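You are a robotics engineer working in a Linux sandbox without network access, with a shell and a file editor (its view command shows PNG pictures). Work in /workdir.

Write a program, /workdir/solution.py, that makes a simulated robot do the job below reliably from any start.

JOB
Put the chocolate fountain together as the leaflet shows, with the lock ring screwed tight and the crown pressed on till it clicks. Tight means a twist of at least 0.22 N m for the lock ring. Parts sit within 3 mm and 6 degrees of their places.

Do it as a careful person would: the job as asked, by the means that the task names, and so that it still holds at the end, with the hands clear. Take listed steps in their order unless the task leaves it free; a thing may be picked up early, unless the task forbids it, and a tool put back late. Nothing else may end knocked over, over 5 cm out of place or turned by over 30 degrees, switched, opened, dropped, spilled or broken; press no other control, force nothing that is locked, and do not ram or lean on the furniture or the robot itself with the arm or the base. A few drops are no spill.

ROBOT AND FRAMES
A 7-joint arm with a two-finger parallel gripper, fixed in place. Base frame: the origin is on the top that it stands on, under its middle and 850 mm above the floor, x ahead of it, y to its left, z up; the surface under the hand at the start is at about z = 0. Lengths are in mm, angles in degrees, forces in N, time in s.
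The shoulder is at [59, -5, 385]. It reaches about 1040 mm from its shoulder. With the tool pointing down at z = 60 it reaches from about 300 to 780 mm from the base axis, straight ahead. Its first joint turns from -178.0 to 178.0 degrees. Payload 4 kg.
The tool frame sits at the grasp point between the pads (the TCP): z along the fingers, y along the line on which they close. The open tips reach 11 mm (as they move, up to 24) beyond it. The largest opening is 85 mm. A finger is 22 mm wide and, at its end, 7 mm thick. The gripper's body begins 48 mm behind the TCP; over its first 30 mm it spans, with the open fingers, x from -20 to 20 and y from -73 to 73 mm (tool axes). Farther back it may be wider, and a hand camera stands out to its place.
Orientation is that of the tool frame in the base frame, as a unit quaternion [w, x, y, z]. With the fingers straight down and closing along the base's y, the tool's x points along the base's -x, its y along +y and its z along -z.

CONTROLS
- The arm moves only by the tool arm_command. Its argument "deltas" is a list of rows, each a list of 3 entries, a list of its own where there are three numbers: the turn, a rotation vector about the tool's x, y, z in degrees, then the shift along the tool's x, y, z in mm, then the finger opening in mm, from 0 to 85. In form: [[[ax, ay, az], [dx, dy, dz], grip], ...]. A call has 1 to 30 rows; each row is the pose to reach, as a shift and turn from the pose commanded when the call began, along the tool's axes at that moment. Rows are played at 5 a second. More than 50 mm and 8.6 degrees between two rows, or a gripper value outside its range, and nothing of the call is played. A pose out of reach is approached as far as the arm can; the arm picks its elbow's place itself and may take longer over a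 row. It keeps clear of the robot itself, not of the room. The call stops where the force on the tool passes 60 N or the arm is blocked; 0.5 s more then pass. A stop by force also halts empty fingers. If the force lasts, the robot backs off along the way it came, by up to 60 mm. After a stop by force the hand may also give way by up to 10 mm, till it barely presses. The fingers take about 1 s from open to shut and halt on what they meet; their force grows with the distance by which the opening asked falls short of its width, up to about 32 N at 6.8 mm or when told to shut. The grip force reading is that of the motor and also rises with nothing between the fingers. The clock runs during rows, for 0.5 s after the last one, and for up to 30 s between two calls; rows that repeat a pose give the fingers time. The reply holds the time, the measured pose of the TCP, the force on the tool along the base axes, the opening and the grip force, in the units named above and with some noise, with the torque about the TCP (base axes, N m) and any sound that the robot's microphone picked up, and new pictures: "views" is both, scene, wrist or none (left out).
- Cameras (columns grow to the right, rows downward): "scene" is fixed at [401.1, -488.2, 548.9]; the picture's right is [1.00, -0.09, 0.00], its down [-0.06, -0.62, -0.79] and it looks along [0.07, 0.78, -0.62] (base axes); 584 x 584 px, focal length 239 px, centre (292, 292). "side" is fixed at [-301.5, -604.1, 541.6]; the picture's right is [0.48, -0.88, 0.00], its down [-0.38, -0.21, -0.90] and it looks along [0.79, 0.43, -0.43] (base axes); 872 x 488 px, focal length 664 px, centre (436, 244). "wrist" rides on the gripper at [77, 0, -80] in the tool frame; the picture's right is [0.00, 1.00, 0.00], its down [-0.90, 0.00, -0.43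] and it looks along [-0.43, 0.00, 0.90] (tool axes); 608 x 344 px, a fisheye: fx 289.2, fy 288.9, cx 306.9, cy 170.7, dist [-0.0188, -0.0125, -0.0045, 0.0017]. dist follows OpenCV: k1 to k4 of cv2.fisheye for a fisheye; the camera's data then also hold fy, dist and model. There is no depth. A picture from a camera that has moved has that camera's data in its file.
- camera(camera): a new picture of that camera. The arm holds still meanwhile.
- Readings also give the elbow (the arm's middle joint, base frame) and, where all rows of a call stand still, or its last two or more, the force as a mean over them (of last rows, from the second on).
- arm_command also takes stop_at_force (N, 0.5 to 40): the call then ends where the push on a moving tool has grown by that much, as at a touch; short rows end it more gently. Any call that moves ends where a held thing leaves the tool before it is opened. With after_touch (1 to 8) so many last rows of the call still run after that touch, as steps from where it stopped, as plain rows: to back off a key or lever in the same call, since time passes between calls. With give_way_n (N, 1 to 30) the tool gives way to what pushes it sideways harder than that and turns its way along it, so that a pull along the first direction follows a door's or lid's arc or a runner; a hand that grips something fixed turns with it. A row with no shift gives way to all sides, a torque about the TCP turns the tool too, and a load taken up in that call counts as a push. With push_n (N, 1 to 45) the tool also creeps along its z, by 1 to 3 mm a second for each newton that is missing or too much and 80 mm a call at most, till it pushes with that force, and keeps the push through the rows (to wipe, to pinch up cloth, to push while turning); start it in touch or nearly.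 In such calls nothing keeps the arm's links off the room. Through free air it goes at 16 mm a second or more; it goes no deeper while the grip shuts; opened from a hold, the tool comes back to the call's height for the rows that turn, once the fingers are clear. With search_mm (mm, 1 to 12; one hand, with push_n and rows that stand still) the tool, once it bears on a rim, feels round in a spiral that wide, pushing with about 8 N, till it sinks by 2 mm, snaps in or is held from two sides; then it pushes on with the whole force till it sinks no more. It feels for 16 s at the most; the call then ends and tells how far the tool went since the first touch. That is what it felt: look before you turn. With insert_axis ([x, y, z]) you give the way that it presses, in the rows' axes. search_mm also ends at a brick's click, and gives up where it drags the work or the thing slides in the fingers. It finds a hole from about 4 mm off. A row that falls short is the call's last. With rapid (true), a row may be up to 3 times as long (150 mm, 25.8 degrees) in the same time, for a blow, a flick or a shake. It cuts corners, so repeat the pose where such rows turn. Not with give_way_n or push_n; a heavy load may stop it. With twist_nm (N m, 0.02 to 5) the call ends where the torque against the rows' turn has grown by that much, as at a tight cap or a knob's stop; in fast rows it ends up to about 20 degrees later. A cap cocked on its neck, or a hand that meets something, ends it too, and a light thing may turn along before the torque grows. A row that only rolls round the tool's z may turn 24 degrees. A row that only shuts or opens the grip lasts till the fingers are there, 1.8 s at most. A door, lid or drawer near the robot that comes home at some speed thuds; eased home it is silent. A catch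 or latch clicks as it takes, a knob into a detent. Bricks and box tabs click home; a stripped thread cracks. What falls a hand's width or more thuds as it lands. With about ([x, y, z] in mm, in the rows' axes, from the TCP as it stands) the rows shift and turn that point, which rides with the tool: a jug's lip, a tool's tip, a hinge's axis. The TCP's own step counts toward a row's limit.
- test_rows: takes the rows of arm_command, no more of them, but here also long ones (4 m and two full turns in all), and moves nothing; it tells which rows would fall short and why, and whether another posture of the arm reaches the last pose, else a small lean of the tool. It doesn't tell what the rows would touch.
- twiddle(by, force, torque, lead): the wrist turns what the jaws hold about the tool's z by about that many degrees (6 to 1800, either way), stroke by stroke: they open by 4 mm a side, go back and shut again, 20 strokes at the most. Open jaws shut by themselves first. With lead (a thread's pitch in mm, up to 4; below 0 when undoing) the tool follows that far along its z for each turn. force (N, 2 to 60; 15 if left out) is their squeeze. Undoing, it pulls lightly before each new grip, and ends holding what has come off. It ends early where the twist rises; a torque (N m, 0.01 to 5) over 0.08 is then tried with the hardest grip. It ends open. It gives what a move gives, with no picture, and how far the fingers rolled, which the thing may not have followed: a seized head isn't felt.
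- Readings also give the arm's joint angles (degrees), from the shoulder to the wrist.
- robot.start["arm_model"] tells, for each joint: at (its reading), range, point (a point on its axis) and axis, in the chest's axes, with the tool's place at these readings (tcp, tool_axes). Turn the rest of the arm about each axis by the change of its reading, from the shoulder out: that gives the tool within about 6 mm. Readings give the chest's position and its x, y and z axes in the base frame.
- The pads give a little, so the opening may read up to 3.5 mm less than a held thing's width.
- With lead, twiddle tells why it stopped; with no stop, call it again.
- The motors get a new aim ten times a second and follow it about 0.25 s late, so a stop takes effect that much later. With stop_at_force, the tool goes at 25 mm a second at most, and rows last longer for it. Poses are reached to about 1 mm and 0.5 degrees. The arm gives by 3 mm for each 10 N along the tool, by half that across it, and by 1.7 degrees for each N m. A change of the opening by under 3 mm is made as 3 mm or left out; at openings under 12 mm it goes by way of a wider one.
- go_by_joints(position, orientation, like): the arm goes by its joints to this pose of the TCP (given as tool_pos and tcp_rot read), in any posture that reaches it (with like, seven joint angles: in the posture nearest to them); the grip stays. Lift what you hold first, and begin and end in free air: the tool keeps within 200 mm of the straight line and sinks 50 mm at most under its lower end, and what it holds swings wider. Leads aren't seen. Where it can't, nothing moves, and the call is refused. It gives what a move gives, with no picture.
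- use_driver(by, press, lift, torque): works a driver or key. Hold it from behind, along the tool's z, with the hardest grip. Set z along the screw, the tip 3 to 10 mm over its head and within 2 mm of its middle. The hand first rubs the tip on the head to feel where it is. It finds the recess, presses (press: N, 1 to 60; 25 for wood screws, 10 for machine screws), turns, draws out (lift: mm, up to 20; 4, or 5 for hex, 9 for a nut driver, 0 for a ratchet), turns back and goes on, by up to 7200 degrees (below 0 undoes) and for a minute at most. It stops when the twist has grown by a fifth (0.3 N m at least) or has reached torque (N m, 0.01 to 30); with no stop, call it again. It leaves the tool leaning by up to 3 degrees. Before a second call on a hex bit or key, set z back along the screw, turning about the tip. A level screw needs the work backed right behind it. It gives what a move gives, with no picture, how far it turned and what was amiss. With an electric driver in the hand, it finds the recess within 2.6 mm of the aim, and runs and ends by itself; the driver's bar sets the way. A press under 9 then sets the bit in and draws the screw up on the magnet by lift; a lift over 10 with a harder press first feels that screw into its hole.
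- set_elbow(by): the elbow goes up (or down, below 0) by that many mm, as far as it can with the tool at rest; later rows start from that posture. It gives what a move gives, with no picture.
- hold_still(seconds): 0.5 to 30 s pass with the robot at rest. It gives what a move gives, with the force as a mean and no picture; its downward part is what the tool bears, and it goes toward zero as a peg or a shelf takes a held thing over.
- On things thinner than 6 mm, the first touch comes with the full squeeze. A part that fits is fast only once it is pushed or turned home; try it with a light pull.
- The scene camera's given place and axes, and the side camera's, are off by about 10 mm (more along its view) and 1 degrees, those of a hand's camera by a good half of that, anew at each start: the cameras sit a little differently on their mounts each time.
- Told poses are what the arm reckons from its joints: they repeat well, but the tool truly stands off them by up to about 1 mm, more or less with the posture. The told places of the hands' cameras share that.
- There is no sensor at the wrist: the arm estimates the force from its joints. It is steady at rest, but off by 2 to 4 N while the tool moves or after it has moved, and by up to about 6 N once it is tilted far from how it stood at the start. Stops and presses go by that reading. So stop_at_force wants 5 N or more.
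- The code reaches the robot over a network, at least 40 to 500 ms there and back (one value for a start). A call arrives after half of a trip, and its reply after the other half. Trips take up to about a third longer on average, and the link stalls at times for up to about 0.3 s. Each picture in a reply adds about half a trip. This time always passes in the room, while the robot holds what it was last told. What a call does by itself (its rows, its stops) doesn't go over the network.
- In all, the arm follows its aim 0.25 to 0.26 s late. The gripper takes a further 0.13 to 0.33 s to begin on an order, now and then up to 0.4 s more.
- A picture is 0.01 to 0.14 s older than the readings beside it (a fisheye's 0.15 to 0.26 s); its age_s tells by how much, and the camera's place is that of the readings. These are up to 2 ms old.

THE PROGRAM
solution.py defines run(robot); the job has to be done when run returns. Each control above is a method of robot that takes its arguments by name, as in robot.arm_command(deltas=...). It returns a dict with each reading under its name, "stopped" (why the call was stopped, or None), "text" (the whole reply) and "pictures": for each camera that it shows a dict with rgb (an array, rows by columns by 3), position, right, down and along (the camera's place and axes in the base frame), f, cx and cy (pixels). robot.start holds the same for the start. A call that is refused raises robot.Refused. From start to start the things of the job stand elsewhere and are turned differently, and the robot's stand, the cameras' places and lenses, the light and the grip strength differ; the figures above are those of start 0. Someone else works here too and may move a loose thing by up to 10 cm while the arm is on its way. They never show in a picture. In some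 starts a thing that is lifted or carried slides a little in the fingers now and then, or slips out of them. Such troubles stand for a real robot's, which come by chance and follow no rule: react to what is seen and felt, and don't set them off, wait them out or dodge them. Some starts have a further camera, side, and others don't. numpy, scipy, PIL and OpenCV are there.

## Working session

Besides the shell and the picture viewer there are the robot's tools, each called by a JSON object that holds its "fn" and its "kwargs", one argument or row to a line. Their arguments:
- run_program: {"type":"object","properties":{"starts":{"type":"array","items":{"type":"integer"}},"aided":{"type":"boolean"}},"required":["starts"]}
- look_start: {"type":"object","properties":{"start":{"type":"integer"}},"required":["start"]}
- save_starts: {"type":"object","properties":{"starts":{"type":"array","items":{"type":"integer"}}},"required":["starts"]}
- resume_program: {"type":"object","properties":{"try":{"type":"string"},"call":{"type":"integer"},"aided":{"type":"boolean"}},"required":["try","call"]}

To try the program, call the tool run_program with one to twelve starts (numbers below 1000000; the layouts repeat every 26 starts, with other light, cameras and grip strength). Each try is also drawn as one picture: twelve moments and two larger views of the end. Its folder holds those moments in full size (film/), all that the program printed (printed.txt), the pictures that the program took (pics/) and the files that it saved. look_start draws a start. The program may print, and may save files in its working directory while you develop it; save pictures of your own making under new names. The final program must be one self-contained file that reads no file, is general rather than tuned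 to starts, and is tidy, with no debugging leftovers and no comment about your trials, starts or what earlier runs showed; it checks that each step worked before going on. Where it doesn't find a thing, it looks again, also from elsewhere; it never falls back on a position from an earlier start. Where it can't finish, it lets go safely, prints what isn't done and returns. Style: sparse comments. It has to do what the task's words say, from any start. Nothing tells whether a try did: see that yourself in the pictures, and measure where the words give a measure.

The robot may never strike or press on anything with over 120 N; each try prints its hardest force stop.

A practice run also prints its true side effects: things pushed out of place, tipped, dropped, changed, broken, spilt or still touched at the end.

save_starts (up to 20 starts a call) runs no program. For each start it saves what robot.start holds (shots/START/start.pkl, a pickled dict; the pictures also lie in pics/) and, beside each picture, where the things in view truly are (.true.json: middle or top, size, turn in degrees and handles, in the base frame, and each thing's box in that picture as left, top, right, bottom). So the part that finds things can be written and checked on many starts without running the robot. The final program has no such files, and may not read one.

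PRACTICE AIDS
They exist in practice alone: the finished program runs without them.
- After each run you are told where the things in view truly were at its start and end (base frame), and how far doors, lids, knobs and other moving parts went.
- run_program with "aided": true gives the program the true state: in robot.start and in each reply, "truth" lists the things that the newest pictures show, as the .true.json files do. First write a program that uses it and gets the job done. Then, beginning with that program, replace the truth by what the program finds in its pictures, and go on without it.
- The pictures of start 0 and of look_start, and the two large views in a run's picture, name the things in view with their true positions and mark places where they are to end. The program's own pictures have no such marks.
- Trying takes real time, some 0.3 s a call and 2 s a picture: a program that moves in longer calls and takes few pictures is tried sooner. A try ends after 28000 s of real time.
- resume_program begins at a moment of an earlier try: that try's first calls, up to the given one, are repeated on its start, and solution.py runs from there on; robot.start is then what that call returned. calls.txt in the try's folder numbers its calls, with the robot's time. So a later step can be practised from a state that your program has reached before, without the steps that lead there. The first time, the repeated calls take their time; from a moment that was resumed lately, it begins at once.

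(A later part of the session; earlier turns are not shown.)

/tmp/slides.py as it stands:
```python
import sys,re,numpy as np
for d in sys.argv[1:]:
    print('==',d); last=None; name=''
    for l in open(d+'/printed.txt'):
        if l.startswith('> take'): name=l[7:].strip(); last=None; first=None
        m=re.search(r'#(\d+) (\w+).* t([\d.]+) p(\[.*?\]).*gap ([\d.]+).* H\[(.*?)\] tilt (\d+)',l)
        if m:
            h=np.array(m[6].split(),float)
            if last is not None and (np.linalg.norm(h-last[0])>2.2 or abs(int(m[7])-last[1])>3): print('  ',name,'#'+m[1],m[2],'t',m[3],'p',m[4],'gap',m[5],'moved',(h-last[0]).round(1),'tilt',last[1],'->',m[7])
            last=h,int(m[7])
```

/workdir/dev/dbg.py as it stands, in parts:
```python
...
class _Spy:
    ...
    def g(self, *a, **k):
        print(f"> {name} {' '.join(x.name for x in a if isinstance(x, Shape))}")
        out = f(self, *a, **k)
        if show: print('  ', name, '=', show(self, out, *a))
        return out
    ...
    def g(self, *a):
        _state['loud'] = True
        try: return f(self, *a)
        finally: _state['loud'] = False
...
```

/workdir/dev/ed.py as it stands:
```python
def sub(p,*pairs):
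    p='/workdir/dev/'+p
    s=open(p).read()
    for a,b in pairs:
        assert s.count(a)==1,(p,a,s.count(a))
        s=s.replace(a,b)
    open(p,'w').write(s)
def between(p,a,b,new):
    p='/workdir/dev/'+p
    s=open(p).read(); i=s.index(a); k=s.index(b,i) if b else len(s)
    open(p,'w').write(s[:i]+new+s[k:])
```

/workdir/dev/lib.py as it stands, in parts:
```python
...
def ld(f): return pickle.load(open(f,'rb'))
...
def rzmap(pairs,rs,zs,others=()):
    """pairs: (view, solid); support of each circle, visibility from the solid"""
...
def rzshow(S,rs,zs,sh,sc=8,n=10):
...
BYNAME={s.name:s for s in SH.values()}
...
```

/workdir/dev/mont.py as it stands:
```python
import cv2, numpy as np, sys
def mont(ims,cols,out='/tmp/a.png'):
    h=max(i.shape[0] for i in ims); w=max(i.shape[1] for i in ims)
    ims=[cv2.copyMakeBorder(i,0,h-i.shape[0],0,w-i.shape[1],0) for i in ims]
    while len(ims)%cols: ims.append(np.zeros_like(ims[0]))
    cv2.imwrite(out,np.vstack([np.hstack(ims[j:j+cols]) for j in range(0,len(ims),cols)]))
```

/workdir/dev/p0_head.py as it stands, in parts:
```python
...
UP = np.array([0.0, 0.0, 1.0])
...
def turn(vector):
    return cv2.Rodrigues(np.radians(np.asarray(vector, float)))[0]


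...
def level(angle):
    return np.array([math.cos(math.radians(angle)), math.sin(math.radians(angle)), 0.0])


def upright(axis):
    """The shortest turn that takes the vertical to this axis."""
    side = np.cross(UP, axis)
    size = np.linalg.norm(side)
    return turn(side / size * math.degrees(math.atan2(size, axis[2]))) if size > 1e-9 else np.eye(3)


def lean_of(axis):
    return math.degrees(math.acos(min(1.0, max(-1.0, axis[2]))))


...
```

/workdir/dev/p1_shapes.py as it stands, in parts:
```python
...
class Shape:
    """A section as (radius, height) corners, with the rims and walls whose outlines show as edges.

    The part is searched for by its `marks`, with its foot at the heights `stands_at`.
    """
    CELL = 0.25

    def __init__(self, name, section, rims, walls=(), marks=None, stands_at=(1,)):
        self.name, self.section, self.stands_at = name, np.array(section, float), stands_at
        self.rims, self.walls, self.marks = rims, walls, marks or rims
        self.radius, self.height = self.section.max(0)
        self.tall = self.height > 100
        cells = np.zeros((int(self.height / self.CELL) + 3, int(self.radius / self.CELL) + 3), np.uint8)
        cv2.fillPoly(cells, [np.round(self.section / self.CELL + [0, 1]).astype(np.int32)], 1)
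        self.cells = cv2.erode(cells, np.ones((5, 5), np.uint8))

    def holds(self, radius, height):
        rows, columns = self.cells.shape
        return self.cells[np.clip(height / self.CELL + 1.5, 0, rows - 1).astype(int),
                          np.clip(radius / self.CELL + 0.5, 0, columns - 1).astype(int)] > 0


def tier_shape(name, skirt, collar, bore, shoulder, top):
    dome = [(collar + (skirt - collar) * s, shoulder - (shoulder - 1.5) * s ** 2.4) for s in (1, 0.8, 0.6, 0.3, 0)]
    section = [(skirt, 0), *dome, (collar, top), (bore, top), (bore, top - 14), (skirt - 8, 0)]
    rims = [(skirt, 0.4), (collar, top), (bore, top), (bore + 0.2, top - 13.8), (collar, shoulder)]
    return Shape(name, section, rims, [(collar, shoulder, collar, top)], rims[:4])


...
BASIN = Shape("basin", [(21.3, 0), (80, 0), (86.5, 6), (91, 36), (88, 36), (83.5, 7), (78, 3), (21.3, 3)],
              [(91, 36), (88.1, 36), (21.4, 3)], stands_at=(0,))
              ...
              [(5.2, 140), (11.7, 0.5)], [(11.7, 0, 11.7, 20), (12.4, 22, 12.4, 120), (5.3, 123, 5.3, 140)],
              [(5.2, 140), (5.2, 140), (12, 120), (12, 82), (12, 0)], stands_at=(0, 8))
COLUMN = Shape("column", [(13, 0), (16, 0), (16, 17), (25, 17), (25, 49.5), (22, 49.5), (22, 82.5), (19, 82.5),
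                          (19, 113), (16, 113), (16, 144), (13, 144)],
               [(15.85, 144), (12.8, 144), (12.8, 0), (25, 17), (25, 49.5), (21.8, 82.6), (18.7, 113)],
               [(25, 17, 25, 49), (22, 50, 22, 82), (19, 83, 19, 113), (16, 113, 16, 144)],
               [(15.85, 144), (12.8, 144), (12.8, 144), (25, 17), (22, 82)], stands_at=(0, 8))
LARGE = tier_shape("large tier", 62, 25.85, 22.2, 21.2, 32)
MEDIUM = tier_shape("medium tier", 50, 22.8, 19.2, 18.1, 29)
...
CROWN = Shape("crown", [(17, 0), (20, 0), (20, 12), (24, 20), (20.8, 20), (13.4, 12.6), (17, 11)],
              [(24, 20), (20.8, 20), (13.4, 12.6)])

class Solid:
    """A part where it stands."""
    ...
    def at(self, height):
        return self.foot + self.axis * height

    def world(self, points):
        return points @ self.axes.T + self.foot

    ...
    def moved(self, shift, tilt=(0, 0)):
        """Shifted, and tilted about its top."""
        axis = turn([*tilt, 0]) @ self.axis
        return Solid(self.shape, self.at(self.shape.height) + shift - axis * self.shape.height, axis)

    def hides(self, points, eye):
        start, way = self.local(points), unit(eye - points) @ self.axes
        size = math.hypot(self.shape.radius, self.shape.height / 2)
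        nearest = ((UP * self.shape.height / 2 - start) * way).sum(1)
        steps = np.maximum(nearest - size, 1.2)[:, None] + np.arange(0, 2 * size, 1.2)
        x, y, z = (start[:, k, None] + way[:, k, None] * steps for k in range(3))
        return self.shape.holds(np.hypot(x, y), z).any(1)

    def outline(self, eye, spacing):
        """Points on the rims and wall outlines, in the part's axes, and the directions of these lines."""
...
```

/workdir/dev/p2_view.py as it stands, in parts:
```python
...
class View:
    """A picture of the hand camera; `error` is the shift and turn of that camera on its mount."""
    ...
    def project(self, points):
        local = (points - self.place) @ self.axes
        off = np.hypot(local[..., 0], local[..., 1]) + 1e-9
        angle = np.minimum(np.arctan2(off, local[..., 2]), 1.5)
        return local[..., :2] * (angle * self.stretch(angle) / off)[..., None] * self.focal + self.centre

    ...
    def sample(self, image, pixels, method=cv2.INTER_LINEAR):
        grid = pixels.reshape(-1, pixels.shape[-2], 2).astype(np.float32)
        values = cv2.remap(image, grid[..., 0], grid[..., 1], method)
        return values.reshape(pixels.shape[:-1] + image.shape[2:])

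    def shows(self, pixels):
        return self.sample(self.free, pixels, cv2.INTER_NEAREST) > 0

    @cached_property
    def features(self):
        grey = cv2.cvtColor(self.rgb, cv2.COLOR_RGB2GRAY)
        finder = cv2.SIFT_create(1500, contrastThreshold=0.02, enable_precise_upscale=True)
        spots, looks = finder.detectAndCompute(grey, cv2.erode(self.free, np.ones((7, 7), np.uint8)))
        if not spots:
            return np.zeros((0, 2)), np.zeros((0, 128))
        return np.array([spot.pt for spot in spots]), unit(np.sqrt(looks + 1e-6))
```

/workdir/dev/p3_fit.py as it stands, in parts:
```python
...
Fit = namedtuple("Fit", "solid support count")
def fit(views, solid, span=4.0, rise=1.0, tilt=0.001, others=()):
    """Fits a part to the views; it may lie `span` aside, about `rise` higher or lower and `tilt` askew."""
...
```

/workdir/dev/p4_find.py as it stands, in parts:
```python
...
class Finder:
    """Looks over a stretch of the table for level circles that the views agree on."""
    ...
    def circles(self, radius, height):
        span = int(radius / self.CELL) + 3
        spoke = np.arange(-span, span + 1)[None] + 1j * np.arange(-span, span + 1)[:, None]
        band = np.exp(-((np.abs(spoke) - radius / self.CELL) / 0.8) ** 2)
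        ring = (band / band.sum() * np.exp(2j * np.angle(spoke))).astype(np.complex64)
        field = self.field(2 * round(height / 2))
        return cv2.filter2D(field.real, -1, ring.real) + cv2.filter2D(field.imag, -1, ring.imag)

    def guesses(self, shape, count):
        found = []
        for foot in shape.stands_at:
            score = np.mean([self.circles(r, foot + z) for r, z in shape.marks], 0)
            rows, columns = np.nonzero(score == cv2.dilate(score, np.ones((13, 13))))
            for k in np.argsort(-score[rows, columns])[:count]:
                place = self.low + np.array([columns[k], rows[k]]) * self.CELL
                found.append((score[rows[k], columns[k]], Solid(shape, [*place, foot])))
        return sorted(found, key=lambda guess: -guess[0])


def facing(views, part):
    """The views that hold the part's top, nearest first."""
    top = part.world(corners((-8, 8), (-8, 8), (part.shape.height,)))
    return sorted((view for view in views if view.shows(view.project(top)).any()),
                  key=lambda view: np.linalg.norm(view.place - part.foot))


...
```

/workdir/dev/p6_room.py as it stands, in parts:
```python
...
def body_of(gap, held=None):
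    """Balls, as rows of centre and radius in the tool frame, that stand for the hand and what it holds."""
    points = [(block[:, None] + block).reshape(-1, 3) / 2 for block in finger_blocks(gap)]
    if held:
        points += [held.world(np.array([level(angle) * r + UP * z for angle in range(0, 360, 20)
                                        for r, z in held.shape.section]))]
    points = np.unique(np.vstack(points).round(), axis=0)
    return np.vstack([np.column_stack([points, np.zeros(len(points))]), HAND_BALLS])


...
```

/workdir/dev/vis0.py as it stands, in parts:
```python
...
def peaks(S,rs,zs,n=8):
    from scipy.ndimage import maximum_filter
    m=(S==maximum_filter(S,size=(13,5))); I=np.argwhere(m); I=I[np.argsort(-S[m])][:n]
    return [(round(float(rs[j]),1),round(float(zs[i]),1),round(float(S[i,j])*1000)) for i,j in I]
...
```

```bash
cd /workdir; for d in runs/024_start*; do echo "== $d"; grep -E "^PLAN|TROUBLE|Error|^OUTCOME|^DROPPED|REFUSED|lower = \(False" $d/printed.txt | grep -v "on purpose" | cut -c1-200; done; python3 /tmp/slides.py runs/024_start* | grep -v "gap [4-8][0-9].* arm_c"| cut -c1-170
```

```text
== runs/024_start0
PLAN [('basin', 'r', 150), ('lock ring', 'r', 120), ('auger', 'r', 31), ('column', 'r', 64), ('large tier', 'r', 73), ('medium tier', 'z', 200), ('small tier', 'r', 74), ('crown', 'r', 119)]
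DROPPED basin r 150 rel [-144.7   13.9  109.1]
OUTCOME basin views 16 21 from [-144.7   13.9  109.1] to [-167.6    7.5   18.3] tilt 0 [0.0, 36.0] base [ 435.6 -211.5   -0.3]
DROPPED lock ring r 120 rel [ 98.2  68.5 141.7]
OUTCOME lock ring views 31 36 from [ 98.2  68.5 141.7] to [98.1 73.1  8.7] tilt 176 [-1.0, 18.0] base [ 435.9 -212.1    0.3]
== runs/024_start1
PLAN [('medium tier', 'r', 114), ('small tier', 'z', 177), ('crown', 'r', 38)]
DROPPED medium tier r 114 rel [108.9 -13.9 244.1]
OUTCOME medium tier views 42 47 from [108.9 -13.9 244.1] to [210.  -40.4  20.2] tilt 172 [-5.0, 44.0] base [ 442.  -221.6   -0.2]
== runs/024_start10
PLAN [('crown', 'r', 104)]
DROPPED crown r 104 rel [-21.3 101.4 233.7]
OUTCOME crown views 52 57 from [-21.3 101.4 233.7] to [-123.8  201.6    8.9] tilt 180 [0.0, 20.0] base [ 437.8 -239.6    1.1]
== runs/024_start12
PLAN [('medium tier', 'r', 117), ('small tier', 'r', 90), ('crown', 'r', 110)]
!! TROUBLE the large tier is not between the fingers
DROPPED medium tier r 117 rel [-113.5   11.9  245. ]
OUTCOME medium tier views 47 52 from [-113.5   11.9  245. ] to [-209.4   44.6   19.9] tilt 169 [-4.0, 45.0] base [604.4  79.4   1.1]
== runs/024_start2
PLAN [('column', 'r', 124), ('large tier', 'r', 18), ('medium tier', 'r', 93), ('small tier', 'z', 126), ('crown', 'r', 36)]
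DROPPED column r 124 rel [ 94.8 -78.7 187.7]
OUTCOME column views 32 35 from [ 94.8 -78.7 187.7] to [  -6.4 -128.2   22.6] tilt 95 [-19.0, 65.0] base [618.4  19.2   0.4]
== runs/024_start3
PLAN [('small tier', 'r', 43), ('crown', 'z', 160)]
DROPPED small tier r 43 rel [-42.6  -1.3 253.8]
OUTCOME small tier views 47 52 from [-42.6  -1.3 253.8] to [-70.4  -0.8 120. ] tilt 71 [66.0, 176.0] base [612.4 156.8   1. ]
== runs/024_start4
PLAN [('basin', 'z', 87), ('lock ring', 'r', 78), ('auger', 'z', 53), ('column', 'r', 49), ('large tier', 'r', 114), ('medium tier', 'z', 207), ('small tier', 'z', 99), ('crown', 'r', 37)]
DROPPED basin z 87 rel [-195.    57.6   89.1]
OUTCOME basin views 16 20 from [-195.    57.6   89.1] to [-192.7   62.5   17.9] tilt 0 [0.0, 36.0] base [ 432.7 -202.5    0.1]
DROPPED lock ring r 78 rel [-12.1  71.9 140. ]
OUTCOME lock ring views 30 35 from [-12.1  71.9 140. ] to [ -4.9 117.4   7.1] tilt 180 [0.0, 14.0] base [ 432.9 -202.4   -0.1]
== runs/024_start5
PLAN [('column', 'r', 30), ('large tier', 'r', 101), ('medium tier', 'r', 51), ('small tier', 'r', 45), ('crown', 'z', 208)]
DROPPED column r 30 rel [-26.    2.2 240.9]
OUTCOME column views 33 38 from [-26.    2.2 240.9] to [-137.9  -64.2   22.3] tilt 95 [-16.0, 61.0] base [ 394.9 -204.8    0.7]
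== runs/024_start6
PLAN [('large tier', 'r', 88), ('medium tier', 'r', 63), ('small tier', 'r', 92), ('crown', 'r', 106)]
DROPPED large tier r 88 rel [ 86.4 -10.9 246.2]
OUTCOME large tier views 37 42 from [ 86.4 -10.9 246.2] to [212.6 -25.1  17.3] tilt 180 [2.0, 34.0] base [ 437.4 -199.9    0.7]
== runs/024_start7
PLAN [('crown', 'r', 46)]
!! TROUBLE the basin is not where it was
DROPPED crown r 46 rel [ 39.3  15.4 242.3]
OUTCOME crown views 57 62 from [ 39.3  15.4 242.3] to [164.9 209.6  20.9] tilt 80 [-10.0, 54.0] base [ 436.1 -218.6    1.1]
== runs/024_start8
PLAN [('column', 'r', 26), ('large tier', 'r', 86), ('medium tier', 'r', 50), ('small tier', 'r', 47), ('crown', 'r', 32)]
DROPPED column r 26 rel [-21.4   3.6 243.2]
OUTCOME column views 32 37 from [-21.4   3.6 243.2] to [-215.5   54.    22.4] tilt 95 [-16.0, 62.0] base [ 440.5 -229.     0.6]
== runs/024_start9
PLAN [('basin', 'r', 95), ('lock ring', 'r', 44), ('auger', 'z', 50), ('column', 'r', 49), ('large tier', 'r', 43), ('medium tier', 'z', 71), ('small tier', 'r', 87), ('crown', 'r', 91)]
DROPPED basin r 95 rel [-90.2 -14.7 119.9]
OUTCOME basin views 16 21 from [-90.2 -14.7 119.9] to [-222.6  -66.1   18.1] tilt 0 [0.0, 36.0] base [ 441.6 -180.9   -0.1]
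   lower = (False, np.float64(16.2))
   lower = (False, np.float64(13.2))
   lower = (False, np.float64(15.8))
!! TROUBLE the basin does not go on
!! TROUBLE stuck
== runs/024_start0
   basin #64 arm_c t 129.8 p [343.8, -275.5, 144.9] gap 12.0 moved [-34.    5.9 110.5] tilt 0 -> 0
   lock ring #131 arm_c t 239.4 p [511.4, -160.1, 163.3] gap 64.8 moved [ 29.5 -11.9 139.8] tilt 0 -> 176
== runs/024_start1
   large tier #201 go_by t 436.1 p [621.0, -213.4, 251.7] gap 50.0 moved [-3.4  0.7  3.8] tilt 0 -> 1
   medium tier #236 arm_c t 488.4 p [541.0, -227.9, 287.8] gap 52.9 moved [-212.3 -102.9  125.2] tilt 1 -> 172
== runs/024_start10
   crown #306 arm_c t 727.1 p [423.3, -172.6, 265.8] gap 53.8 moved [ -23.3 -173.8  237.5] tilt 0 -> 174
   crown #307 arm_c t 729.0 p [423.1, -172.1, 265.7] gap 53.8 moved [0.7 1.4 2.6] tilt 174 -> 180
== runs/024_start12
   medium tier #254 arm_c t 528.1 p [501.3, 93.8, 288.5] gap 52.4 moved [-246.8   39.4   91.1] tilt 0 -> 169
== runs/024_start2
   column #174 arm_c t 382.6 p [688.4, -41.4, 344.0] gap 38.4 moved [-148.    78.2  222.1] tilt 0 -> 95
   column #175 arm_c t 384.2 p [688.7, -41.7, 343.9] gap 38.4 moved [  1.1 -16.6   0.1] tilt 95 -> 95
== runs/024_start3
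   small tier #267 arm_c t 575.7 p [578.7, 163.4, 302.4] gap 45.6 moved [-121.5   36.4   95. ] tilt 1 -> 71
== runs/024_start4
   basin #66 arm_c t 126.1 p [282.9, -222.4, 146.7] gap 10.1 moved [ -0.6  11.2 111. ] tilt 0 -> 0
   lock ring #134 arm_c t 240.9 p [424.7, -141.1, 165.2] gap 64.7 moved [-106.7   25.   103.7] tilt 0 -> 180
== runs/024_start5
   basin #71 arm_c t 144.6 p [465.6, -150.2, 119.6] gap 2.7 moved [-0.4  0.   6.6] tilt 0 -> 1
   column #170 arm_c t 405.6 p [383.0, -194.2, 384.5] gap 38.4 moved [-210.8  120.2  170. ] tilt 1 -> 100
   column #171 arm_c t 407.4 p [382.6, -194.1, 384.6] gap 38.4 moved [ 12.6 -23.2  73. ] tilt 100 -> 95
== runs/024_start6
   large tier #200 arm_c t 450.3 p [513.7, -203.2, 292.4] gap 57.5 moved [-206.7 -118.7  125.9] tilt 0 -> 150
   large tier #201 arm_c t 452.0 p [514.0, -203.3, 292.3] gap 57.5 moved [ -4.9 -10.2  10.3] tilt 150 -> 180
== runs/024_start7
   crown #308 arm_c t 708.6 p [464.3, -207.3, 272.4] gap 55.5 moved [  17.9 -240.   232.7] tilt 0 -> 67
   crown #309 arm_c t 710.5 p [464.6, -207.1, 272.1] gap 55.5 moved [6.3 0.1 1. ] tilt 67 -> 80
== runs/024_start8
   column #173 arm_c t 382.2 p [432.4, -217.2, 387.0] gap 39.1 moved [-259.6  214.8  145.2] tilt 1 -> 93
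   column #174 arm_c t 383.8 p [432.4, -216.9, 387.1] gap 39.1 moved [-1.  -3.   0.4] tilt 93 -> 95
== runs/024_start9
   basin #65 arm_c t 135.9 p [388.2, -279.7, 158.5] gap 10.0 moved [-150.3   29.9  116.8] tilt 0 -> 2
   basin #66 arm_c t 137.6 p [388.2, -279.7, 158.4] gap 10.0 moved [0.6 1.1 3.5] tilt 2 -> 0
   basin #106 go_by t 213.2 p [351.3, -439.0, 93.8] gap 3.3 moved [ 0.7 -0.6  0.4] tilt 0 -> 7
   basin #107 go_by t 214.2 p [351.5, -441.4, 79.0] gap 3.7 moved [ 0.  -0.6 -4.2] tilt 7 -> 9
   basin #108 go_by t 215.7 p [351.8, -441.1, 138.7] gap 3.3 moved [0.4 1.  4.1] tilt 9 -> 8
   basin #112 arm_c t 222.8 p [462.6, -266.4, 148.6] gap 3.3 moved [ 0.  -0.7  0.1] tilt 7 -> 0
   basin #118 arm_c t 232.9 p [464.8, -266.1, 122.9] gap 3.3 moved [-1.1 -0.1 -1.1] tilt 1 -> 7
   basin #131 arm_c t 287.3 p [471.9, -262.5, 146.6] gap 3.3 moved [ 0.4 -0.7 -0.1] tilt 15 -> 1
   basin #138 arm_c t 304.4 p [473.5, -264.9, 122.3] gap 3.3 moved [0.1 0.7 0.4] tilt 1 -> 6
   basin #144 arm_c t 329.6 p [475.4, -264.5, 107.6] gap 4.1 moved [-4.4 -0.5  0.5] tilt 12 -> 21
   basin #148 arm_c t 337.2 p [478.2, -261.0, 151.9] gap 4.1 moved [-0.5 -0.3 -0.2] tilt 21 -> 1
   basin #155 arm_c t 363.0 p [478.6, -258.5, 116.0] gap 4.1 moved [-2.2 -0.2  0.1] tilt 0 -> 12
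   basin #158 arm_c t 383.9 p [478.8, -259.6, 110.0] gap 4.1 moved [-1.1 -1.  -0.3] tilt 13 -> 18
   basin #161 arm_c t 388.8 p [478.3, -259.8, 137.8] gap 4.1 moved [-3.4  0.6  2.2] tilt 18 -> 16
```

```bash
cd /workdir; cat >> dev/lib.py <<'E'
def drops(pattern='024'):
    out=[]
    for d in sorted(glob.glob(f'/workdir/runs/{pattern}_start*')):
        X=ld(d+'/views.pkl')
        for i,x in enumerate(X):
            if 'drop' in x:
                D=dict(x['drop']); D['dir']=d; D['shape']=BYNAME[D['shape']]
                D['views']=[View(y['reading'],y['error']) for y in X[i:D['last']]]
                D['parts']={BYNAME[n]:Solid(BYNAME[n],*p) for n,p in D['parts'].items()}
                out.append(D)
    return out
def crop(v,c,half,size):
    p=v.project(np.array(c,float)); k=half*289/np.linalg.norm(v.place-c)
    M=np.array([[size/2/k,0,size/2-p[0]*size/2/k],[0,size/2/k,size/2-p[1]*size/2/k]])
    return cv2.warpAffine((255*(v.rgb[...,::-1]/255.)**0.8).astype(np.uint8),M,(size,size),flags=cv2.INTER_CUBIC),M
E
cat > /tmp/v.py <<'E'
exec(open('/workdir/dev/lib.py').read())
rows=[]
for D in drops():
    if D['shape'] is BASIN: continue
    c=np.array(D['truth']['centre']); V=D['views']
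    V=sorted(V,key=lambda v:-int(v.shows(v.project(c[None]))[0]))[:3]
    r=np.hstack([crop(v,c,max(45,D['shape'].radius*1.3,D['shape'].height*.65),200)[0] for v in V])
    cv2.putText(r,D['dir'][-7:]+' '+D['shape'].name+f" {D['truth']['tilt']}",(3,14),0,0.5,(0,255,255),1); rows.append(r)
rows+=[rows[0]*0]*(len(rows)%2)
cv2.imwrite('/tmp/o.png',np.vstack([np.hstack(rows[i:i+2]) for i in range(0,len(rows),2)]))
E
python3 /tmp/v.py; sed -n '/DROPPED/,$p' runs/024_start9/printed.txt | grep -E "^>|together|fit v|#10[0-9]|identify|plan_grasp" | cut -c1-170 | head -32
```

```text
> search basin
     identify ['basin foot [ 219.7 -247.8   -0.4] tilt [ 0. -0.]']
> take basin
> plan_grasp 
   plan_grasp = ((15, 0, -1), array([-62.8,  44.9,   0. , 111. ,  -3.3,  32.4,  80.7]))
     fit v[24] basin foot [ 218.7 -247.3   -0.5] tilt [ 0.2 -0. ] moved [-1.   0.4 -0.1] sup 0.58 n 250
   #100 arm_c 1 {'views': 'wrist'} t203.7 p[241.7, -334.1, 34.5] F[0.1, 0.8, -0.4] gap 30.3 q3 -0.9  
     fit v[25] basin foot [ 218.6 -247.7   -0.4] tilt [ 0.2 -0. ] moved [-0.  -0.3  0.1] sup 0.60 n 253
     fit v[24, 25] basin foot [ 218.7 -247.7   -0.4] tilt [0.1 0.1] moved [ 0.1 -0.3  0.1] sup 0.58 n 505
   #101 arm_c 1  t205.5 p[241.6, -333.8, 35.5] F[0.1, 1.8, 2.4] gap 3.3 q3 -0.4  
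   #102 arm_c 2  t206.7 p[241.6, -333.9, 35.5] F[0.8, 1.2, 3.1] gap 3.3 q3 -0.5  
   #103 arm_c 4  t208.2 p[241.4, -334.1, 46.4] F[1.2, 1.5, -1.7] gap 3.3 q3 -0.4 H[  3.5 -84.8  29.9] tilt 0 
   #104 arm_c 3  t209.5 p[241.6, -333.4, 74.8] F[2.7, 0.3, -3.2] gap 3.3 q3 -0.4 H[  3.3 -85.1  30.3] tilt 0 
> put_on basin
   #105 go_by 0  t210.7 p[241.8, -333.2, 94.5] F[0.2, 1.9, -4.2] gap 3.3 q3 -0.5 H[  3.1 -85.   30. ] tilt 0 
   #106 go_by 0  t213.2 p[351.3, -439.0, 93.8] F[-0.4, 2.4, -3.2] gap 3.3 q3 -0.1 H[  3.8 -85.6  30.4] tilt 7 
   #107 go_by 0  t214.2 p[351.5, -441.4, 79.0] F[0.4, -3.4, 5.0] gap 3.7 q3 -0.8 H[  3.8 -86.2  26.2] tilt 9 
   #108 go_by 0  t215.7 p[351.8, -441.1, 138.7] F[0.1, 1.3, -2.5] gap 3.3 q3 -0.9 H[  4.2 -85.2  30.3] tilt 8 
   #109 go_by 0  t217.3 p[434.0, -315.0, 163.4] F[2.0, 0.1, -1.8] gap 3.3 q3 0.4 H[  4.3 -85.1  31.3] tilt 8 
     together v26 base [ 438.2 -179.5    0. ] moved [-3.4  1.4  0.1] sup 0.09 n 48
     together v27 base [ 441.  -181.9   -0.1] moved [-0.7 -1.   0. ] sup 0.07 n 85
> lower basin
     together v31 base [ 440.3 -179.4   -0. ] moved [-1.3  1.5  0.1] sup 0.12 n 89
     together v32 base [ 437.1 -180.7    0. ] moved [-4.5  0.2  0.1] sup 0.14 n 70
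> lower basin
     together v36 base [ 445.  -184.2   -0.2] moved [ 3.3 -3.3 -0.1] sup 0.15 n 76
     together v37 base [ 440.6 -181.3   -0.1] moved [-1.  -0.5  0. ] sup 0.05 n 63
> lower basin
> recover basin
```

View /tmp/o.png

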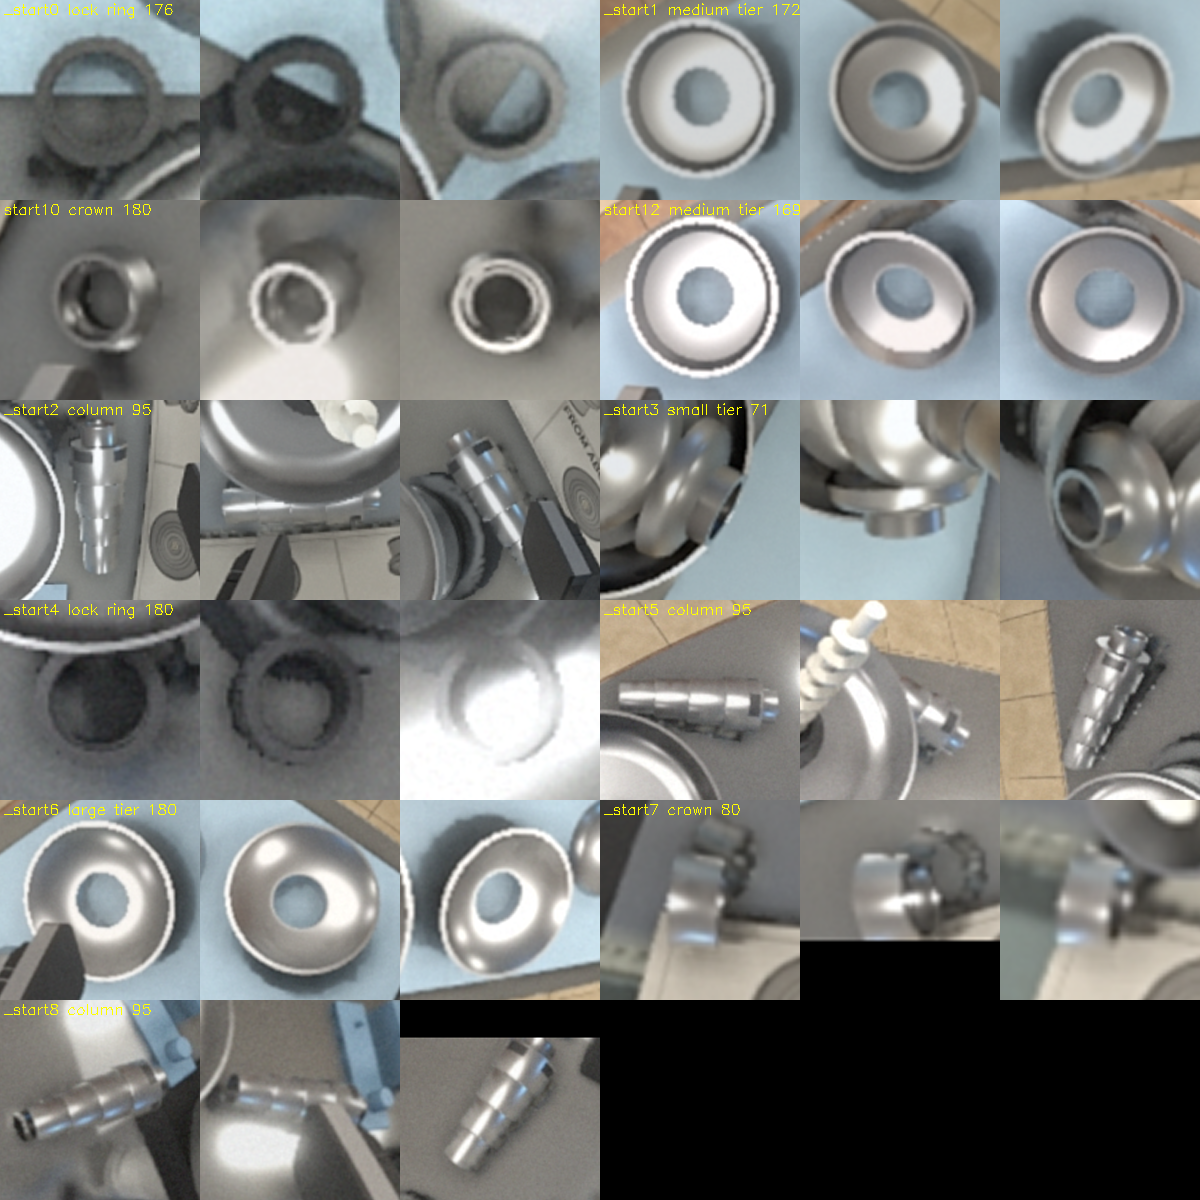

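```bash
cd /workdir; cat > /tmp/v.py <<'E'
exec(open('/workdir/dev/lib.py').read())
X=ld('/workdir/runs/024_start9/views.pkl')
for i,x in enumerate(X):
    t=[t for t in x['reading']['truth'] if t['name']=='fountain base']
    if i>11 and i<28: print(i,x['call'],x['reading']['tool_pos'],t and (t[0]['centre'],t[0]['yaw']))
for s,nm in ((1,'medium'),(12,'medium'),(0,'ring')):
    X=ld(f'/workdir/runs/024_start{s}/views.pkl')
    print([(x['reading']['time'],t['tilt'],t['yaw'],t['centre']) for x in X[-5:] for t in x['reading']['truth'] if nm in t['name']])
E
python3 /tmp/v.py; grep -E "#(6[0-9]|9[0-9]) " runs/024_start9/printed.txt | cut -c1-130; grep -B3 -A3 "basin is not where" runs/024_start7/printed.txt | cut -c1-170
```

```text
12 43 [441.6, -180.6, 200.1] ([441.0, -176.0, 48.0], -173.0)
13 49 [441.2, -180.8, 199.8] ([441.0, -176.0, 48.0], -173.0)
14 56 [257.3, -300.6, 90.0] ([441.0, -176.0, 48.0], -173.0)
15 58 [257.2, -300.7, 34.4] ([441.0, -176.0, 48.0], -173.0)
16 71 [321.0, -213.3, 265.0] ([381.0, -214.0, 48.0], -173.0)
17 74 [430.5, -129.5, 297.1] ([381.0, -214.0, 48.0], -173.0)
18 77 [284.8, -116.6, 297.1] ([381.0, -214.0, 48.0], -173.0)
19 82 [225.7, -286.5, 267.2] ([381.0, -214.0, 48.0], -173.0)
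20 85 [415.2, -307.3, 284.4] ([381.0, -214.0, 48.0], -173.0)
21 89 [141.1, -325.1, 360.1] ([381.0, -214.0, 48.0], -173.0)
22 91 [241.2, -281.2, 360.1] ([381.0, -214.0, 48.0], -173.0)
23 93 [322.5, -208.1, 360.0] ([381.0, -214.0, 48.0], -173.0)
24 98 [243.2, -333.8, 89.2] ([381.0, -214.0, 48.0], -173.0)
25 100 [241.7, -334.1, 34.5] ([381.0, -214.0, 48.0], -173.0)
26 111 [464.3, -267.4, 171.5] ([381.0, -214.0, 48.0], -173.0)
27 113 [462.6, -266.2, 148.7] ([381.0, -214.0, 48.0], -173.0)
[]
[]
[(249.9, 176, 60.0, [534.0, -139.0, 9.0]), (256.2, 176, 60.0, [534.0, -139.0, 9.0]), (264.1, 176, 60.0, [534.0, -139.0, 9.0]), (270.3, 176, 60.0, [534.0, -139.0, 9.0]), (278.9, 176, 60.0, [534.0, -139.0, 9.0])]
   #60 arm_c 2  t128.5 p[257.6, -300.7, 35.6] F[1.9, 0.8, 2.4] gap 3.3 q3 -1.9  
   #61 arm_c 4  t130.0 p[256.9, -301.5, 47.0] F[0.7, 1.2, -2.0] gap 3.3 q3 -1.9 H[ -5.5 -85.4  29.8] tilt 0 
   #62 arm_c 3  t131.3 p[257.2, -300.7, 74.6] F[1.8, -0.1, -4.0] gap 3.3 q3 -0.4 H[ -4.9 -85.6  29.9] tilt 0 
   #63 go_by 0  t132.9 p[256.9, -300.8, 134.7] F[0.1, -0.9, -1.1] gap 3.3 q3 -0.1 H[ -4.9 -84.6  29.9] tilt 0 
   #64 go_by 0  t134.3 p[338.0, -288.0, 149.1] F[1.9, -0.3, -1.2] gap 3.3 q3 -0.5 H[ -4.7 -84.8  30.3] tilt 0 
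   #65 arm_c 4  t135.9 p[388.2, -279.7, 158.5] F[2.1, 0.7, 0.6] gap 10.0 q3 -0.6 H[-155.   -54.9  147.1] tilt 2 
   #66 arm_c 5  t137.6 p[388.2, -279.7, 158.4] F[2.0, 0.9, 0.6] gap 10.0 q3 -0.7 H[-154.4  -53.8  150.6] tilt 0 
   #67 arm_c 1  t139.7 p[388.1, -279.7, 158.3] F[1.9, 1.0, 0.6] gap 85.1 q3 -0.7  
   #68 arm_c 6  t141.6 p[387.5, -279.7, 299.7] F[2.1, 1.5, -0.3] gap 85.1 q3 -0.4  
   #69 go_by 0  t144.9 p[332.4, -224.1, 270.3] F[1.0, -1.2, -0.7] gap 85.1 q3 -0.7  
   #90 go_by 0  t184.2 p[241.4, -281.1, 360.1] F[0.5, 0.1, -1.2] gap 85.1 q3 -1.9  
   #91 arm_c 1 {'views': 'wrist'} t185.2 p[241.2, -281.2, 360.1] F[0.5, 0.0, -1.1] gap 85.1 q3 -1.9  
   #92 go_by 0  t187.1 p[322.6, -207.9, 359.9] F[0.3, -1.3, -0.5] gap 85.1 q3 0.7  
   #93 arm_c 1 {'views': 'wrist'} t188.0 p[322.5, -208.1, 360.0] F[0.1, -1.4, -0.6] gap 85.1 q3 0.7  
   #94 go_by 0  t193.2 p[276.0, -281.7, 266.8] F[0.5, 0.8, 1.5] gap 85.1 q3 0.0  
   #95 go_by 0  t195.3 p[242.1, -334.2, 200.3] F[1.6, 1.6, -1.3] gap 85.1 q3 0.1  
   #96 go_by 0  t197.0 p[243.2, -333.6, 88.9] F[0.8, 0.5, 0.9] gap 85.1 q3 -0.5  
   #97 arm_c 1  t198.8 p[243.2, -333.8, 89.2] F[0.7, 0.7, 0.5] gap 30.3 q3 -0.5  
   #98 arm_c 1 {'views': 'wrist'} t199.7 p[243.2, -333.8, 89.2] F[0.6, 0.6, 0.6] gap 30.3 q3 -0.5  
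   #99 arm_c 11 {'stop_at_force': 8} t202.7 p[241.6, -333.8, 34.1] F[0.0, 0.4, -0.3] gap 30.3 q3 -0.9  
   #55 arm_c 1  t131.1 p[263.3, -291.4, 90.6] F[2.6, -0.1, -0.7] gap 29.6 q3 -1.1  
   #56 arm_c 1 {'views': 'wrist'} t132.2 p[263.3, -291.4, 90.6] F[2.6, -0.1, -1.2] gap 29.6 q3 -1.1  
     fit v[14] basin foot [ 245.  -199.6    0.7] tilt [-0.2 -0.1] moved [ 4.7  5.8 -0. ] sup 0.13 n 255
!! TROUBLE the basin is not where it was
the basin is not where it was
> recover basin
   #57 arm_c 3  t133.8 p[263.0, -291.6, 146.2] F[1.9, -0.5, -0.7] gap 29.6 q3 -1.0  
> search basin
```

```bash
cd /workdir; python3 - <<'E'
exec(open('/workdir/dev/ed.py').read())
sub('p0_head.py',("""    side = np.cross(UP, axis)
    size = np.linalg.norm(side)
    return turn(side / size * math.degrees(math.atan2(size, axis[2]))) if size > 1e-9 else np.eye(3)""",
"""    return turn(level(math.degrees(math.atan2(axis[1], axis[0])) + 90) * lean_of(axis))"""),
("    return math.degrees(math.acos(min(1.0, max(-1.0, axis[2]))))","    return math.degrees(math.atan2(math.hypot(*axis[:2]), axis[2]))"))
sub('p1_shapes.py',("axis = turn([*tilt, 0]) @ self.axis","axis = turn(self.axes @ [*tilt, 0]) @ self.axis"))
E
cat > /tmp/v.py <<'E'
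exec(open('/workdir/dev/lib.py').read())
import copy
ims=[]
for D in drops():
    sh=D['shape']
    if sh not in (LARGE,MEDIUM,CROWN) or D['truth']['tilt']<150: continue
    c=np.array(D['truth']['centre']); V=[v for v in D['views'] if v.shows(v.project(c[None]))[0]]
    s2=copy.copy(sh); s2.rims=[(sh.radius-1,0),(sh.rims[2][0],sh.height)] if sh is not CROWN else [(20,0),(17,0)]; s2.walls=()
    f=fit(V,Solid(s2,[c[0],c[1],sh.height+(2 if sh is not CROWN else 0)],-UP),10,1,2); print(sh.name,f.solid.foot,f.solid.axis,f.support,len(V))
    rs=np.arange(10,sh.radius+5,0.25); zs=np.arange(-4,sh.height+4,0.5)
    S=rzmap([(v,f.solid) for v in V],rs,zs)
    zs2=np.arange(-4,sh.height+4,0.25); S=cv2.resize(S,(len(rs),len(zs2)))
    ims.append(rzshow(S,rs,zs2,sh,9,8))
H=max(i.shape[0] for i in ims); ims=[cv2.copyMakeBorder(i,0,H-i.shape[0],0,520-i.shape[1],0) for i in ims]
cv2.imwrite('/tmp/o.png',np.vstack([np.hstack(ims[:2]),np.hstack(ims[2:4])]))
E
python3 /tmp/v.py; grep -h -E "^> put_on|together" runs/024*/printed.txt | awk '/put_on/{n=$3;k=0;next}{k++; print n,k,$(NF-2),$NF}' | sort -k1,2 -s | awk '{key=$1" "$2; a[key]=a[key]" "$3"/"$4}END{for(k in a)print k,a[k]}' | sort | cut -c1-170
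```

```text
medium tier [ 651.06 -261.73   30.29] [ 0.02 -0.02 -1.  ] 0.6492064989860469 5
medium tier [(48.0, 2.0, 375), (43.0, 10.5, 357), (40.8, 5.0, 330), (45.5, -4.0, 320), (18.8, 11.2, 288), (20.0, 15.0, 287), (54.8, 23.8, 248), (34.5, 32.8, 191)]
crown [314.95 -38.1   19.91] [ 0.01  0.   -1.  ] 0.6690615613600569 5
crown [(17.2, -0.2, 374), (12.8, 13.5, 362), (20.8, -0.2, 294), (24.5, 18.5, 238), (22.5, 23.8, 222), (21.0, 23.8, 217), (27.8, -4.0, 126)]
medium tier [400.14 125.28  30.99] [-0.02 -0.02 -1.  ] 0.6306158532030218 5
medium tier [(43.5, 10.8, 401), (48.2, 2.0, 381), (40.8, 5.2, 365), (45.2, -3.5, 362), (18.8, 10.8, 322), (54.8, 24.0, 240), (31.5, 31.0, 196), (36.2, 32.8, 196)]
large tier [ 648.66 -222.58   33.76] [ 0.02 -0.01 -1.  ] 0.6592895001573429 5
large tier [(60.5, 1.0, 366), (21.8, 15.0, 317), (54.2, 12.5, 233), (52.5, 17.0, 231), (19.2, 29.0, 204), (64.0, 35.8, 203), (66.8, 35.8, 202), (35.5, 4.5, 197)]
auger 1  0.58/363 0.63/335 0.60/188 0.62/197 0.66/186 0.74/326 0.70/352 0.67/345 0.64/359
auger 2  0.59/367 0.60/361 0.62/213 0.61/229 0.67/221 0.76/313 0.70/371 0.67/361 0.66/379
auger 3  0.57/487 0.59/464 0.62/280 0.62/305 0.63/296 0.72/422 0.66/477 0.62/471 0.61/480
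basin 1  0.76/63 0.48/53 0.68/58 0.84/60 0.81/62 0.65/45 0.74/52 0.56/37 0.63/40 0.69/57 0.47/40 0.09/48
basin 2  0.56/76 0.45/75 0.61/77 0.70/79 0.59/73 0.59/72 0.64/72 0.50/72 0.53/71 0.53/75 0.44/72 0.07/85
basin 3  0.74/365 0.60/381 0.71/369 0.67/376 0.67/362 0.74/375 0.72/367 0.65/371 0.73/383 0.74/364 0.60/379 0.12/89
basin 4  0.14/70
basin 5  0.15/76
basin 6  0.05/63
column 1  0.67/23 0.63/80 0.69/288 0.70/295 0.64/63 0.69/268
column 2  0.00/14 0.68/78 0.71/285 0.70/279 0.60/65 0.69/252
column 3  0.62/333 0.77/338 0.69/459 0.73/458 0.73/360 0.70/447
large 1  0.52/222 0.59/228 0.45/207 0.48/207 0.52/231
large 2  0.60/198 0.56/268 0.42/210 0.48/227 0.60/268
large 3  0.60/518 0.67/537 0.66/535 0.59/535 0.67/539
lock 1  0.77/232 0.73/377 0.64/390 0.63/373 0.75/243 0.69/382 0.79/266 0.76/290 0.67/371
lock 2  0.64/265 0.76/331 0.52/309 0.64/309 0.68/276 0.67/332 0.68/311 0.64/310 0.71/314
lock 3  0.74/528 0.70/632 0.70/644 0.69/599 0.75/540 0.66/633 0.75/556 0.77/572 0.70/626
lock 4  0.61/804 0.64/817 0.62/836 0.69/774 0.65/833 0.65/819 0.69/828 0.69/814 0.63/812
medium 1  0.57/247 0.50/220 0.64/274
medium 2  0.57/250 0.53/255 0.60/269
medium 3  0.65/622 0.55/608 0.65/619
small 1  0.63/255 0.65/250
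small 2  0.64/335 0.61/300
small 3  0.65/713 0.58/737
```

View /tmp/o.png

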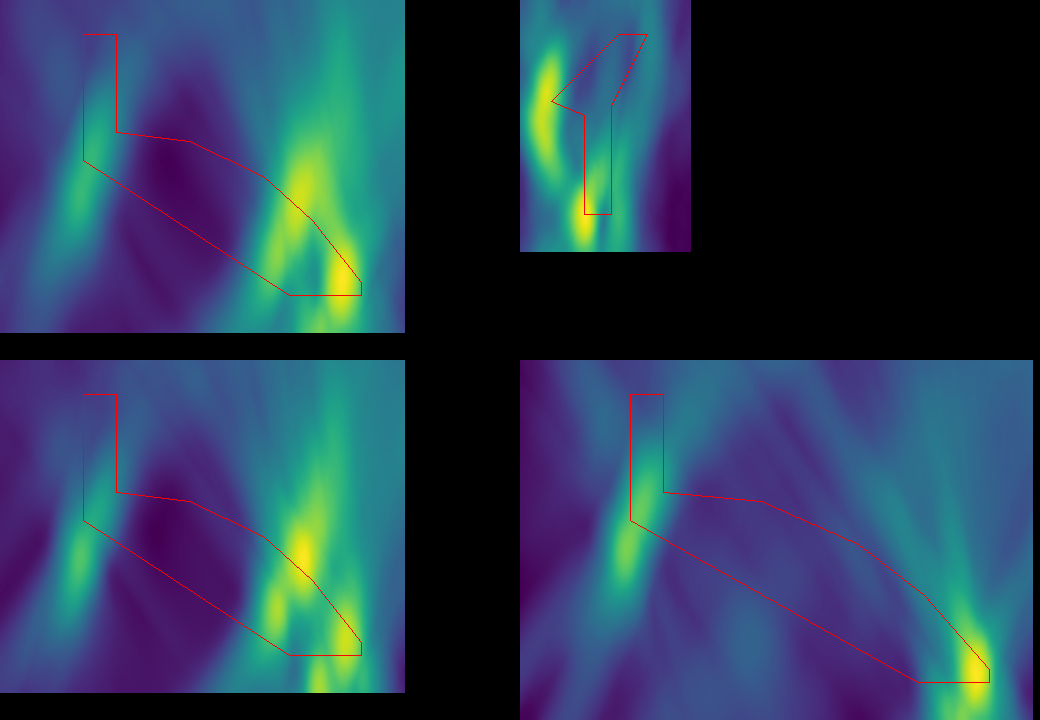

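```bash
cd /workdir; python3 - <<'E'
exec(open('/workdir/dev/ed.py').read())
sub('p1_shapes.py',
 ("    The part is searched for by its `marks`, with its foot at the heights `stands_at`.\n","    The part is searched for by its `marks`, with its foot at the heights `stands_at`; fallen, it leans by `lies_at`.\n"),
 ("marks=None, stands_at=(1,)):\n        self.name, self.section, self.stands_at = name, np.array(section, float), stands_at\n        self.rims, self.walls, self.marks = rims, walls, marks or rims\n",
  "marks=None, stands_at=(1,), lies_at=()):\n        self.name, self.section, self.rims, self.walls = name, np.array(section, float), rims, walls\n        self.marks, self.stands_at, self.lies_at = marks or rims, stands_at, lies_at\n"),
 ("(bore + 0.2, top - 13.8), (collar, shoulder)]","(bore + 0.2, top - 13.8), (collar, shoulder), (skirt - 2.8, 0)]"),
 ("rims[:4])","rims[:4], lies_at=(180,))"),
 ("stands_at=(0, 8))\nCOLUMN","stands_at=(0, 8), lies_at=(90,))\nCOLUMN"),
 ("[(25, 17, 25, 49),","[(16, 0, 16, 17), (25, 17, 25, 49),"),
 ("(25, 17), (22, 82)], stands_at=(0, 8))","(25, 17), (22, 82)], stands_at=(0, 8), lies_at=(95,))"),
 ("              [(24, 20), (20.8, 20), (13.4, 12.6)])","              [(24, 20), (20.8, 20), (13.4, 12.6), (20.3, 0), (17, 0)], [(20.2, 0, 20.2, 12), (20.2, 12, 24, 20)],\n              [(24, 20), (20.8, 20), (13.4, 12.6)], lies_at=(80, 180))"),
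 ("""    def hides(self, points""","""    @cached_property
    def skin(self):
        \"\"\"Points on the corners of its section, all round.\"\"\"
        return self.world(np.array([level(angle) * r + UP * z for angle in range(0, 360, 20) for r, z in self.shape.section]))

    def hides(self, points"""))
sub('p4_find.py',("""def facing(views""","""    def matches(self, part):
        \"\"\"The best places on the level for a part that lies like this one, by its outline from above.\"\"\"
        eye = part.foot + UP * 2000
        points, ways = part.outline(eye, 5)
        points, ways = part.world(points), ways @ part.axes.T
        seen = ~part.hides(points, eye) & (np.abs(ways[:, 2]) < 0.8)
        score = 0.0
        for (x, y, z), way in zip(points[seen], ways[seen]):
            field = np.roll(self.field(4 * round(z / 4)), (-round(y / self.CELL), -round(x / self.CELL)), (0, 1))
            score = score - (field * np.complex64(np.exp(-2j * math.atan2(way[1], way[0])))).real
        return self.peaks(score / max(seen.sum(), 40), part, 3)


def resting(shape, lean, heading, floor):
    \"\"\"The part leaning toward the heading, with its middle over the origin and its lowest point on the floor.\"\"\"
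    axis = turn(level(heading + 90) * lean) @ UP
    part = Solid(shape, -axis * shape.height / 2, axis)
    return part.moved(UP * (floor - part.skin[:, 2].min()))


def facing(views"""),
("""    def guesses(self, shape, count):
        found = []
        for foot in shape.stands_at:
            score = np.mean([self.circles(r, foot + z) for r, z in shape.marks], 0)
            rows, columns = np.nonzero(score == cv2.dilate(score, np.ones((13, 13))))
            for k in np.argsort(-score[rows, columns])[:count]:
                place = self.low + np.array([columns[k], rows[k]]) * self.CELL
                found.append((score[rows[k], columns[k]], Solid(shape, [*place, foot])))
        return sorted(found, key=lambda guess: -guess[0])

""","""    def peaks(self, score, part, count):
        rows, columns = np.nonzero(score == cv2.dilate(score, np.ones((13, 13))))
        best = np.argsort(-score[rows, columns])[:count]
        return [(score[row, column], part.moved([*(self.low + np.array([column, row]) * self.CELL), 0]))
                for row, column in zip(rows[best], columns[best])]

    def guesses(self, shape, count):
        found = []
        for foot in shape.stands_at:
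            score = np.mean([self.circles(r, foot + z) for r, z in shape.marks], 0)
            found += self.peaks(score, Solid(shape, UP * foot), count)
        return sorted(found, key=lambda guess: -guess[0])
"""))
sub('p6_room.py',("""    if held:
        points += [held.world(np.array([level(angle) * r + UP * z for angle in range(0, 360, 20)
                                        for r, z in held.shape.section]))]
    points = np.unique(np.vstack(points).round(), axis=0)""","""    points = np.unique(np.vstack(points + ([held.skin] if held else [])).round(), axis=0)"""))
E
cat > /tmp/f.py <<'E'
exec(open('/workdir/dev/lib.py').read())
from multiprocessing import Pool
DD=drops()
def one(k):
    D=DD[k]; sh=D['shape']; V=D['views']; at=D['at']; t=time.time()
    F=Finder(V,at[:2]-330,at[:2]+330)
    G=[g for lean in (0,*sh.lies_at) for h in (range(0,360,5) if lean%180 else (0,)) for g in F.matches(resting(sh,lean,h,1))]
    G.sort(key=lambda g:-g[0]); t1=time.time()-t
    c=np.array(D['truth']['centre']); out=[]; seen=[]
    for sc,p in G:
        m=p.at(sh.height/2)
        if any(np.linalg.norm(m-q.at(sh.height/2))<12 and p.axis@q.axis>0.95 for q in seen): continue
        seen.append(p); f=fit(facing(V,p),p,4,2,3,list(D['parts'].values())) if facing(V,p) else Fit(p,0,0)
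        out.append(f"{sc:.2f}/{f.support:.2f}/{f.count}(d{np.linalg.norm(f.solid.at(sh.height/2)-c):.0f},l{lean_of(f.solid.axis):.0f})")
        if len(seen)>4: break
    return D['dir'][-7:],sh.name,D['truth']['tilt'],f'{t1:.0f}s',*out
with Pool(2) as p:
    for r in p.imap(one,range(len(DD))): print(*r)
E
python3 /tmp/f.py
```

```text
_start0 basin 0 0s 0.72/0.73/1309(d1,l0) 0.23/0.23/708(d174,l2) 0.19/0.30/162(d309,l0)
_start0 lock ring 176 0s 0.45/0.61/449(d1,l2) 0.37/0.29/140(d112,l1) 0.37/0.39/229(d236,l1)
_start1 medium tier 172 0s 0.69/0.58/864(d4,l180) 0.42/0.30/812(d4,l1) 0.31/0.24/617(d177,l2) 0.20/0.31/352(d308,l1) 0.19/0.14/548(d178,l178)
start10 crown 180 1s 0.55/0.62/433(d1,l180) 0.47/0.31/277(d212,l79) 0.45/0.31/76(d397,l81) 0.45/0.32/295(d81,l84) 0.44/0.27/102(d348,l81)
start12 medium tier 169 0s 0.69/0.67/888(d5,l180) 0.41/0.35/831(d5,l4) 0.24/0.35/210(d330,l1) 0.16/0.32/99(d180,l180) 0.16/0.00/0(d198,l0)
_start2 column 95 2s 0.24/0.31/191(d235,l1) 0.23/0.27/345(d367,l93) 0.23/0.25/250(d77,l97) 0.22/0.29/239(d72,l93) 0.22/0.24/180(d221,l95)
_start3 small tier 71 0s 0.28/0.31/424(d292,l179) 0.27/0.20/429(d263,l179) 0.24/0.34/410(d263,l2) 0.18/0.00/4(d156,l180) 0.16/0.33/265(d320,l1)
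_start4 basin 0 0s 0.71/0.75/1048(d1,l0) 0.26/0.20/606(d201,l2) 0.20/0.21/598(d177,l0)
_start4 lock ring 180 0s 0.34/0.31/107(d237,l1) 0.30/0.40/239(d188,l3) 0.29/0.51/382(d1,l1)
_start5 column 95 2s 0.21/0.30/365(d294,l94) 0.20/0.34/278(d322,l94) 0.20/0.28/341(d289,l95) 0.20/0.26/290(d297,l93) 0.20/0.27/241(d353,l94)
_start6 large tier 180 0s 0.67/0.65/1036(d1,l180) 0.43/0.29/943(d2,l1) 0.35/0.32/533(d137,l2) 0.25/0.23/759(d161,l2) 0.18/0.27/367(d289,l179)
_start7 crown 80 1s 0.47/0.31/213(d63,l78) 0.46/0.38/92(d338,l80) 0.44/0.28/276(d60,l83) 0.44/0.27/270(d115,l77) 0.43/0.35/84(d354,l80)
_start8 column 95 2s 0.29/0.46/621(d1,l96) 0.25/0.33/279(d208,l94) 0.22/0.29/226(d283,l94) 0.22/0.37/251(d223,l94) 0.21/0.31/244(d261,l93)
_start9 basin 0 0s 0.65/0.58/1158(d0,l0) 0.20/0.19/646(d415,l1) 0.19/0.20/662(d406,l2)
```

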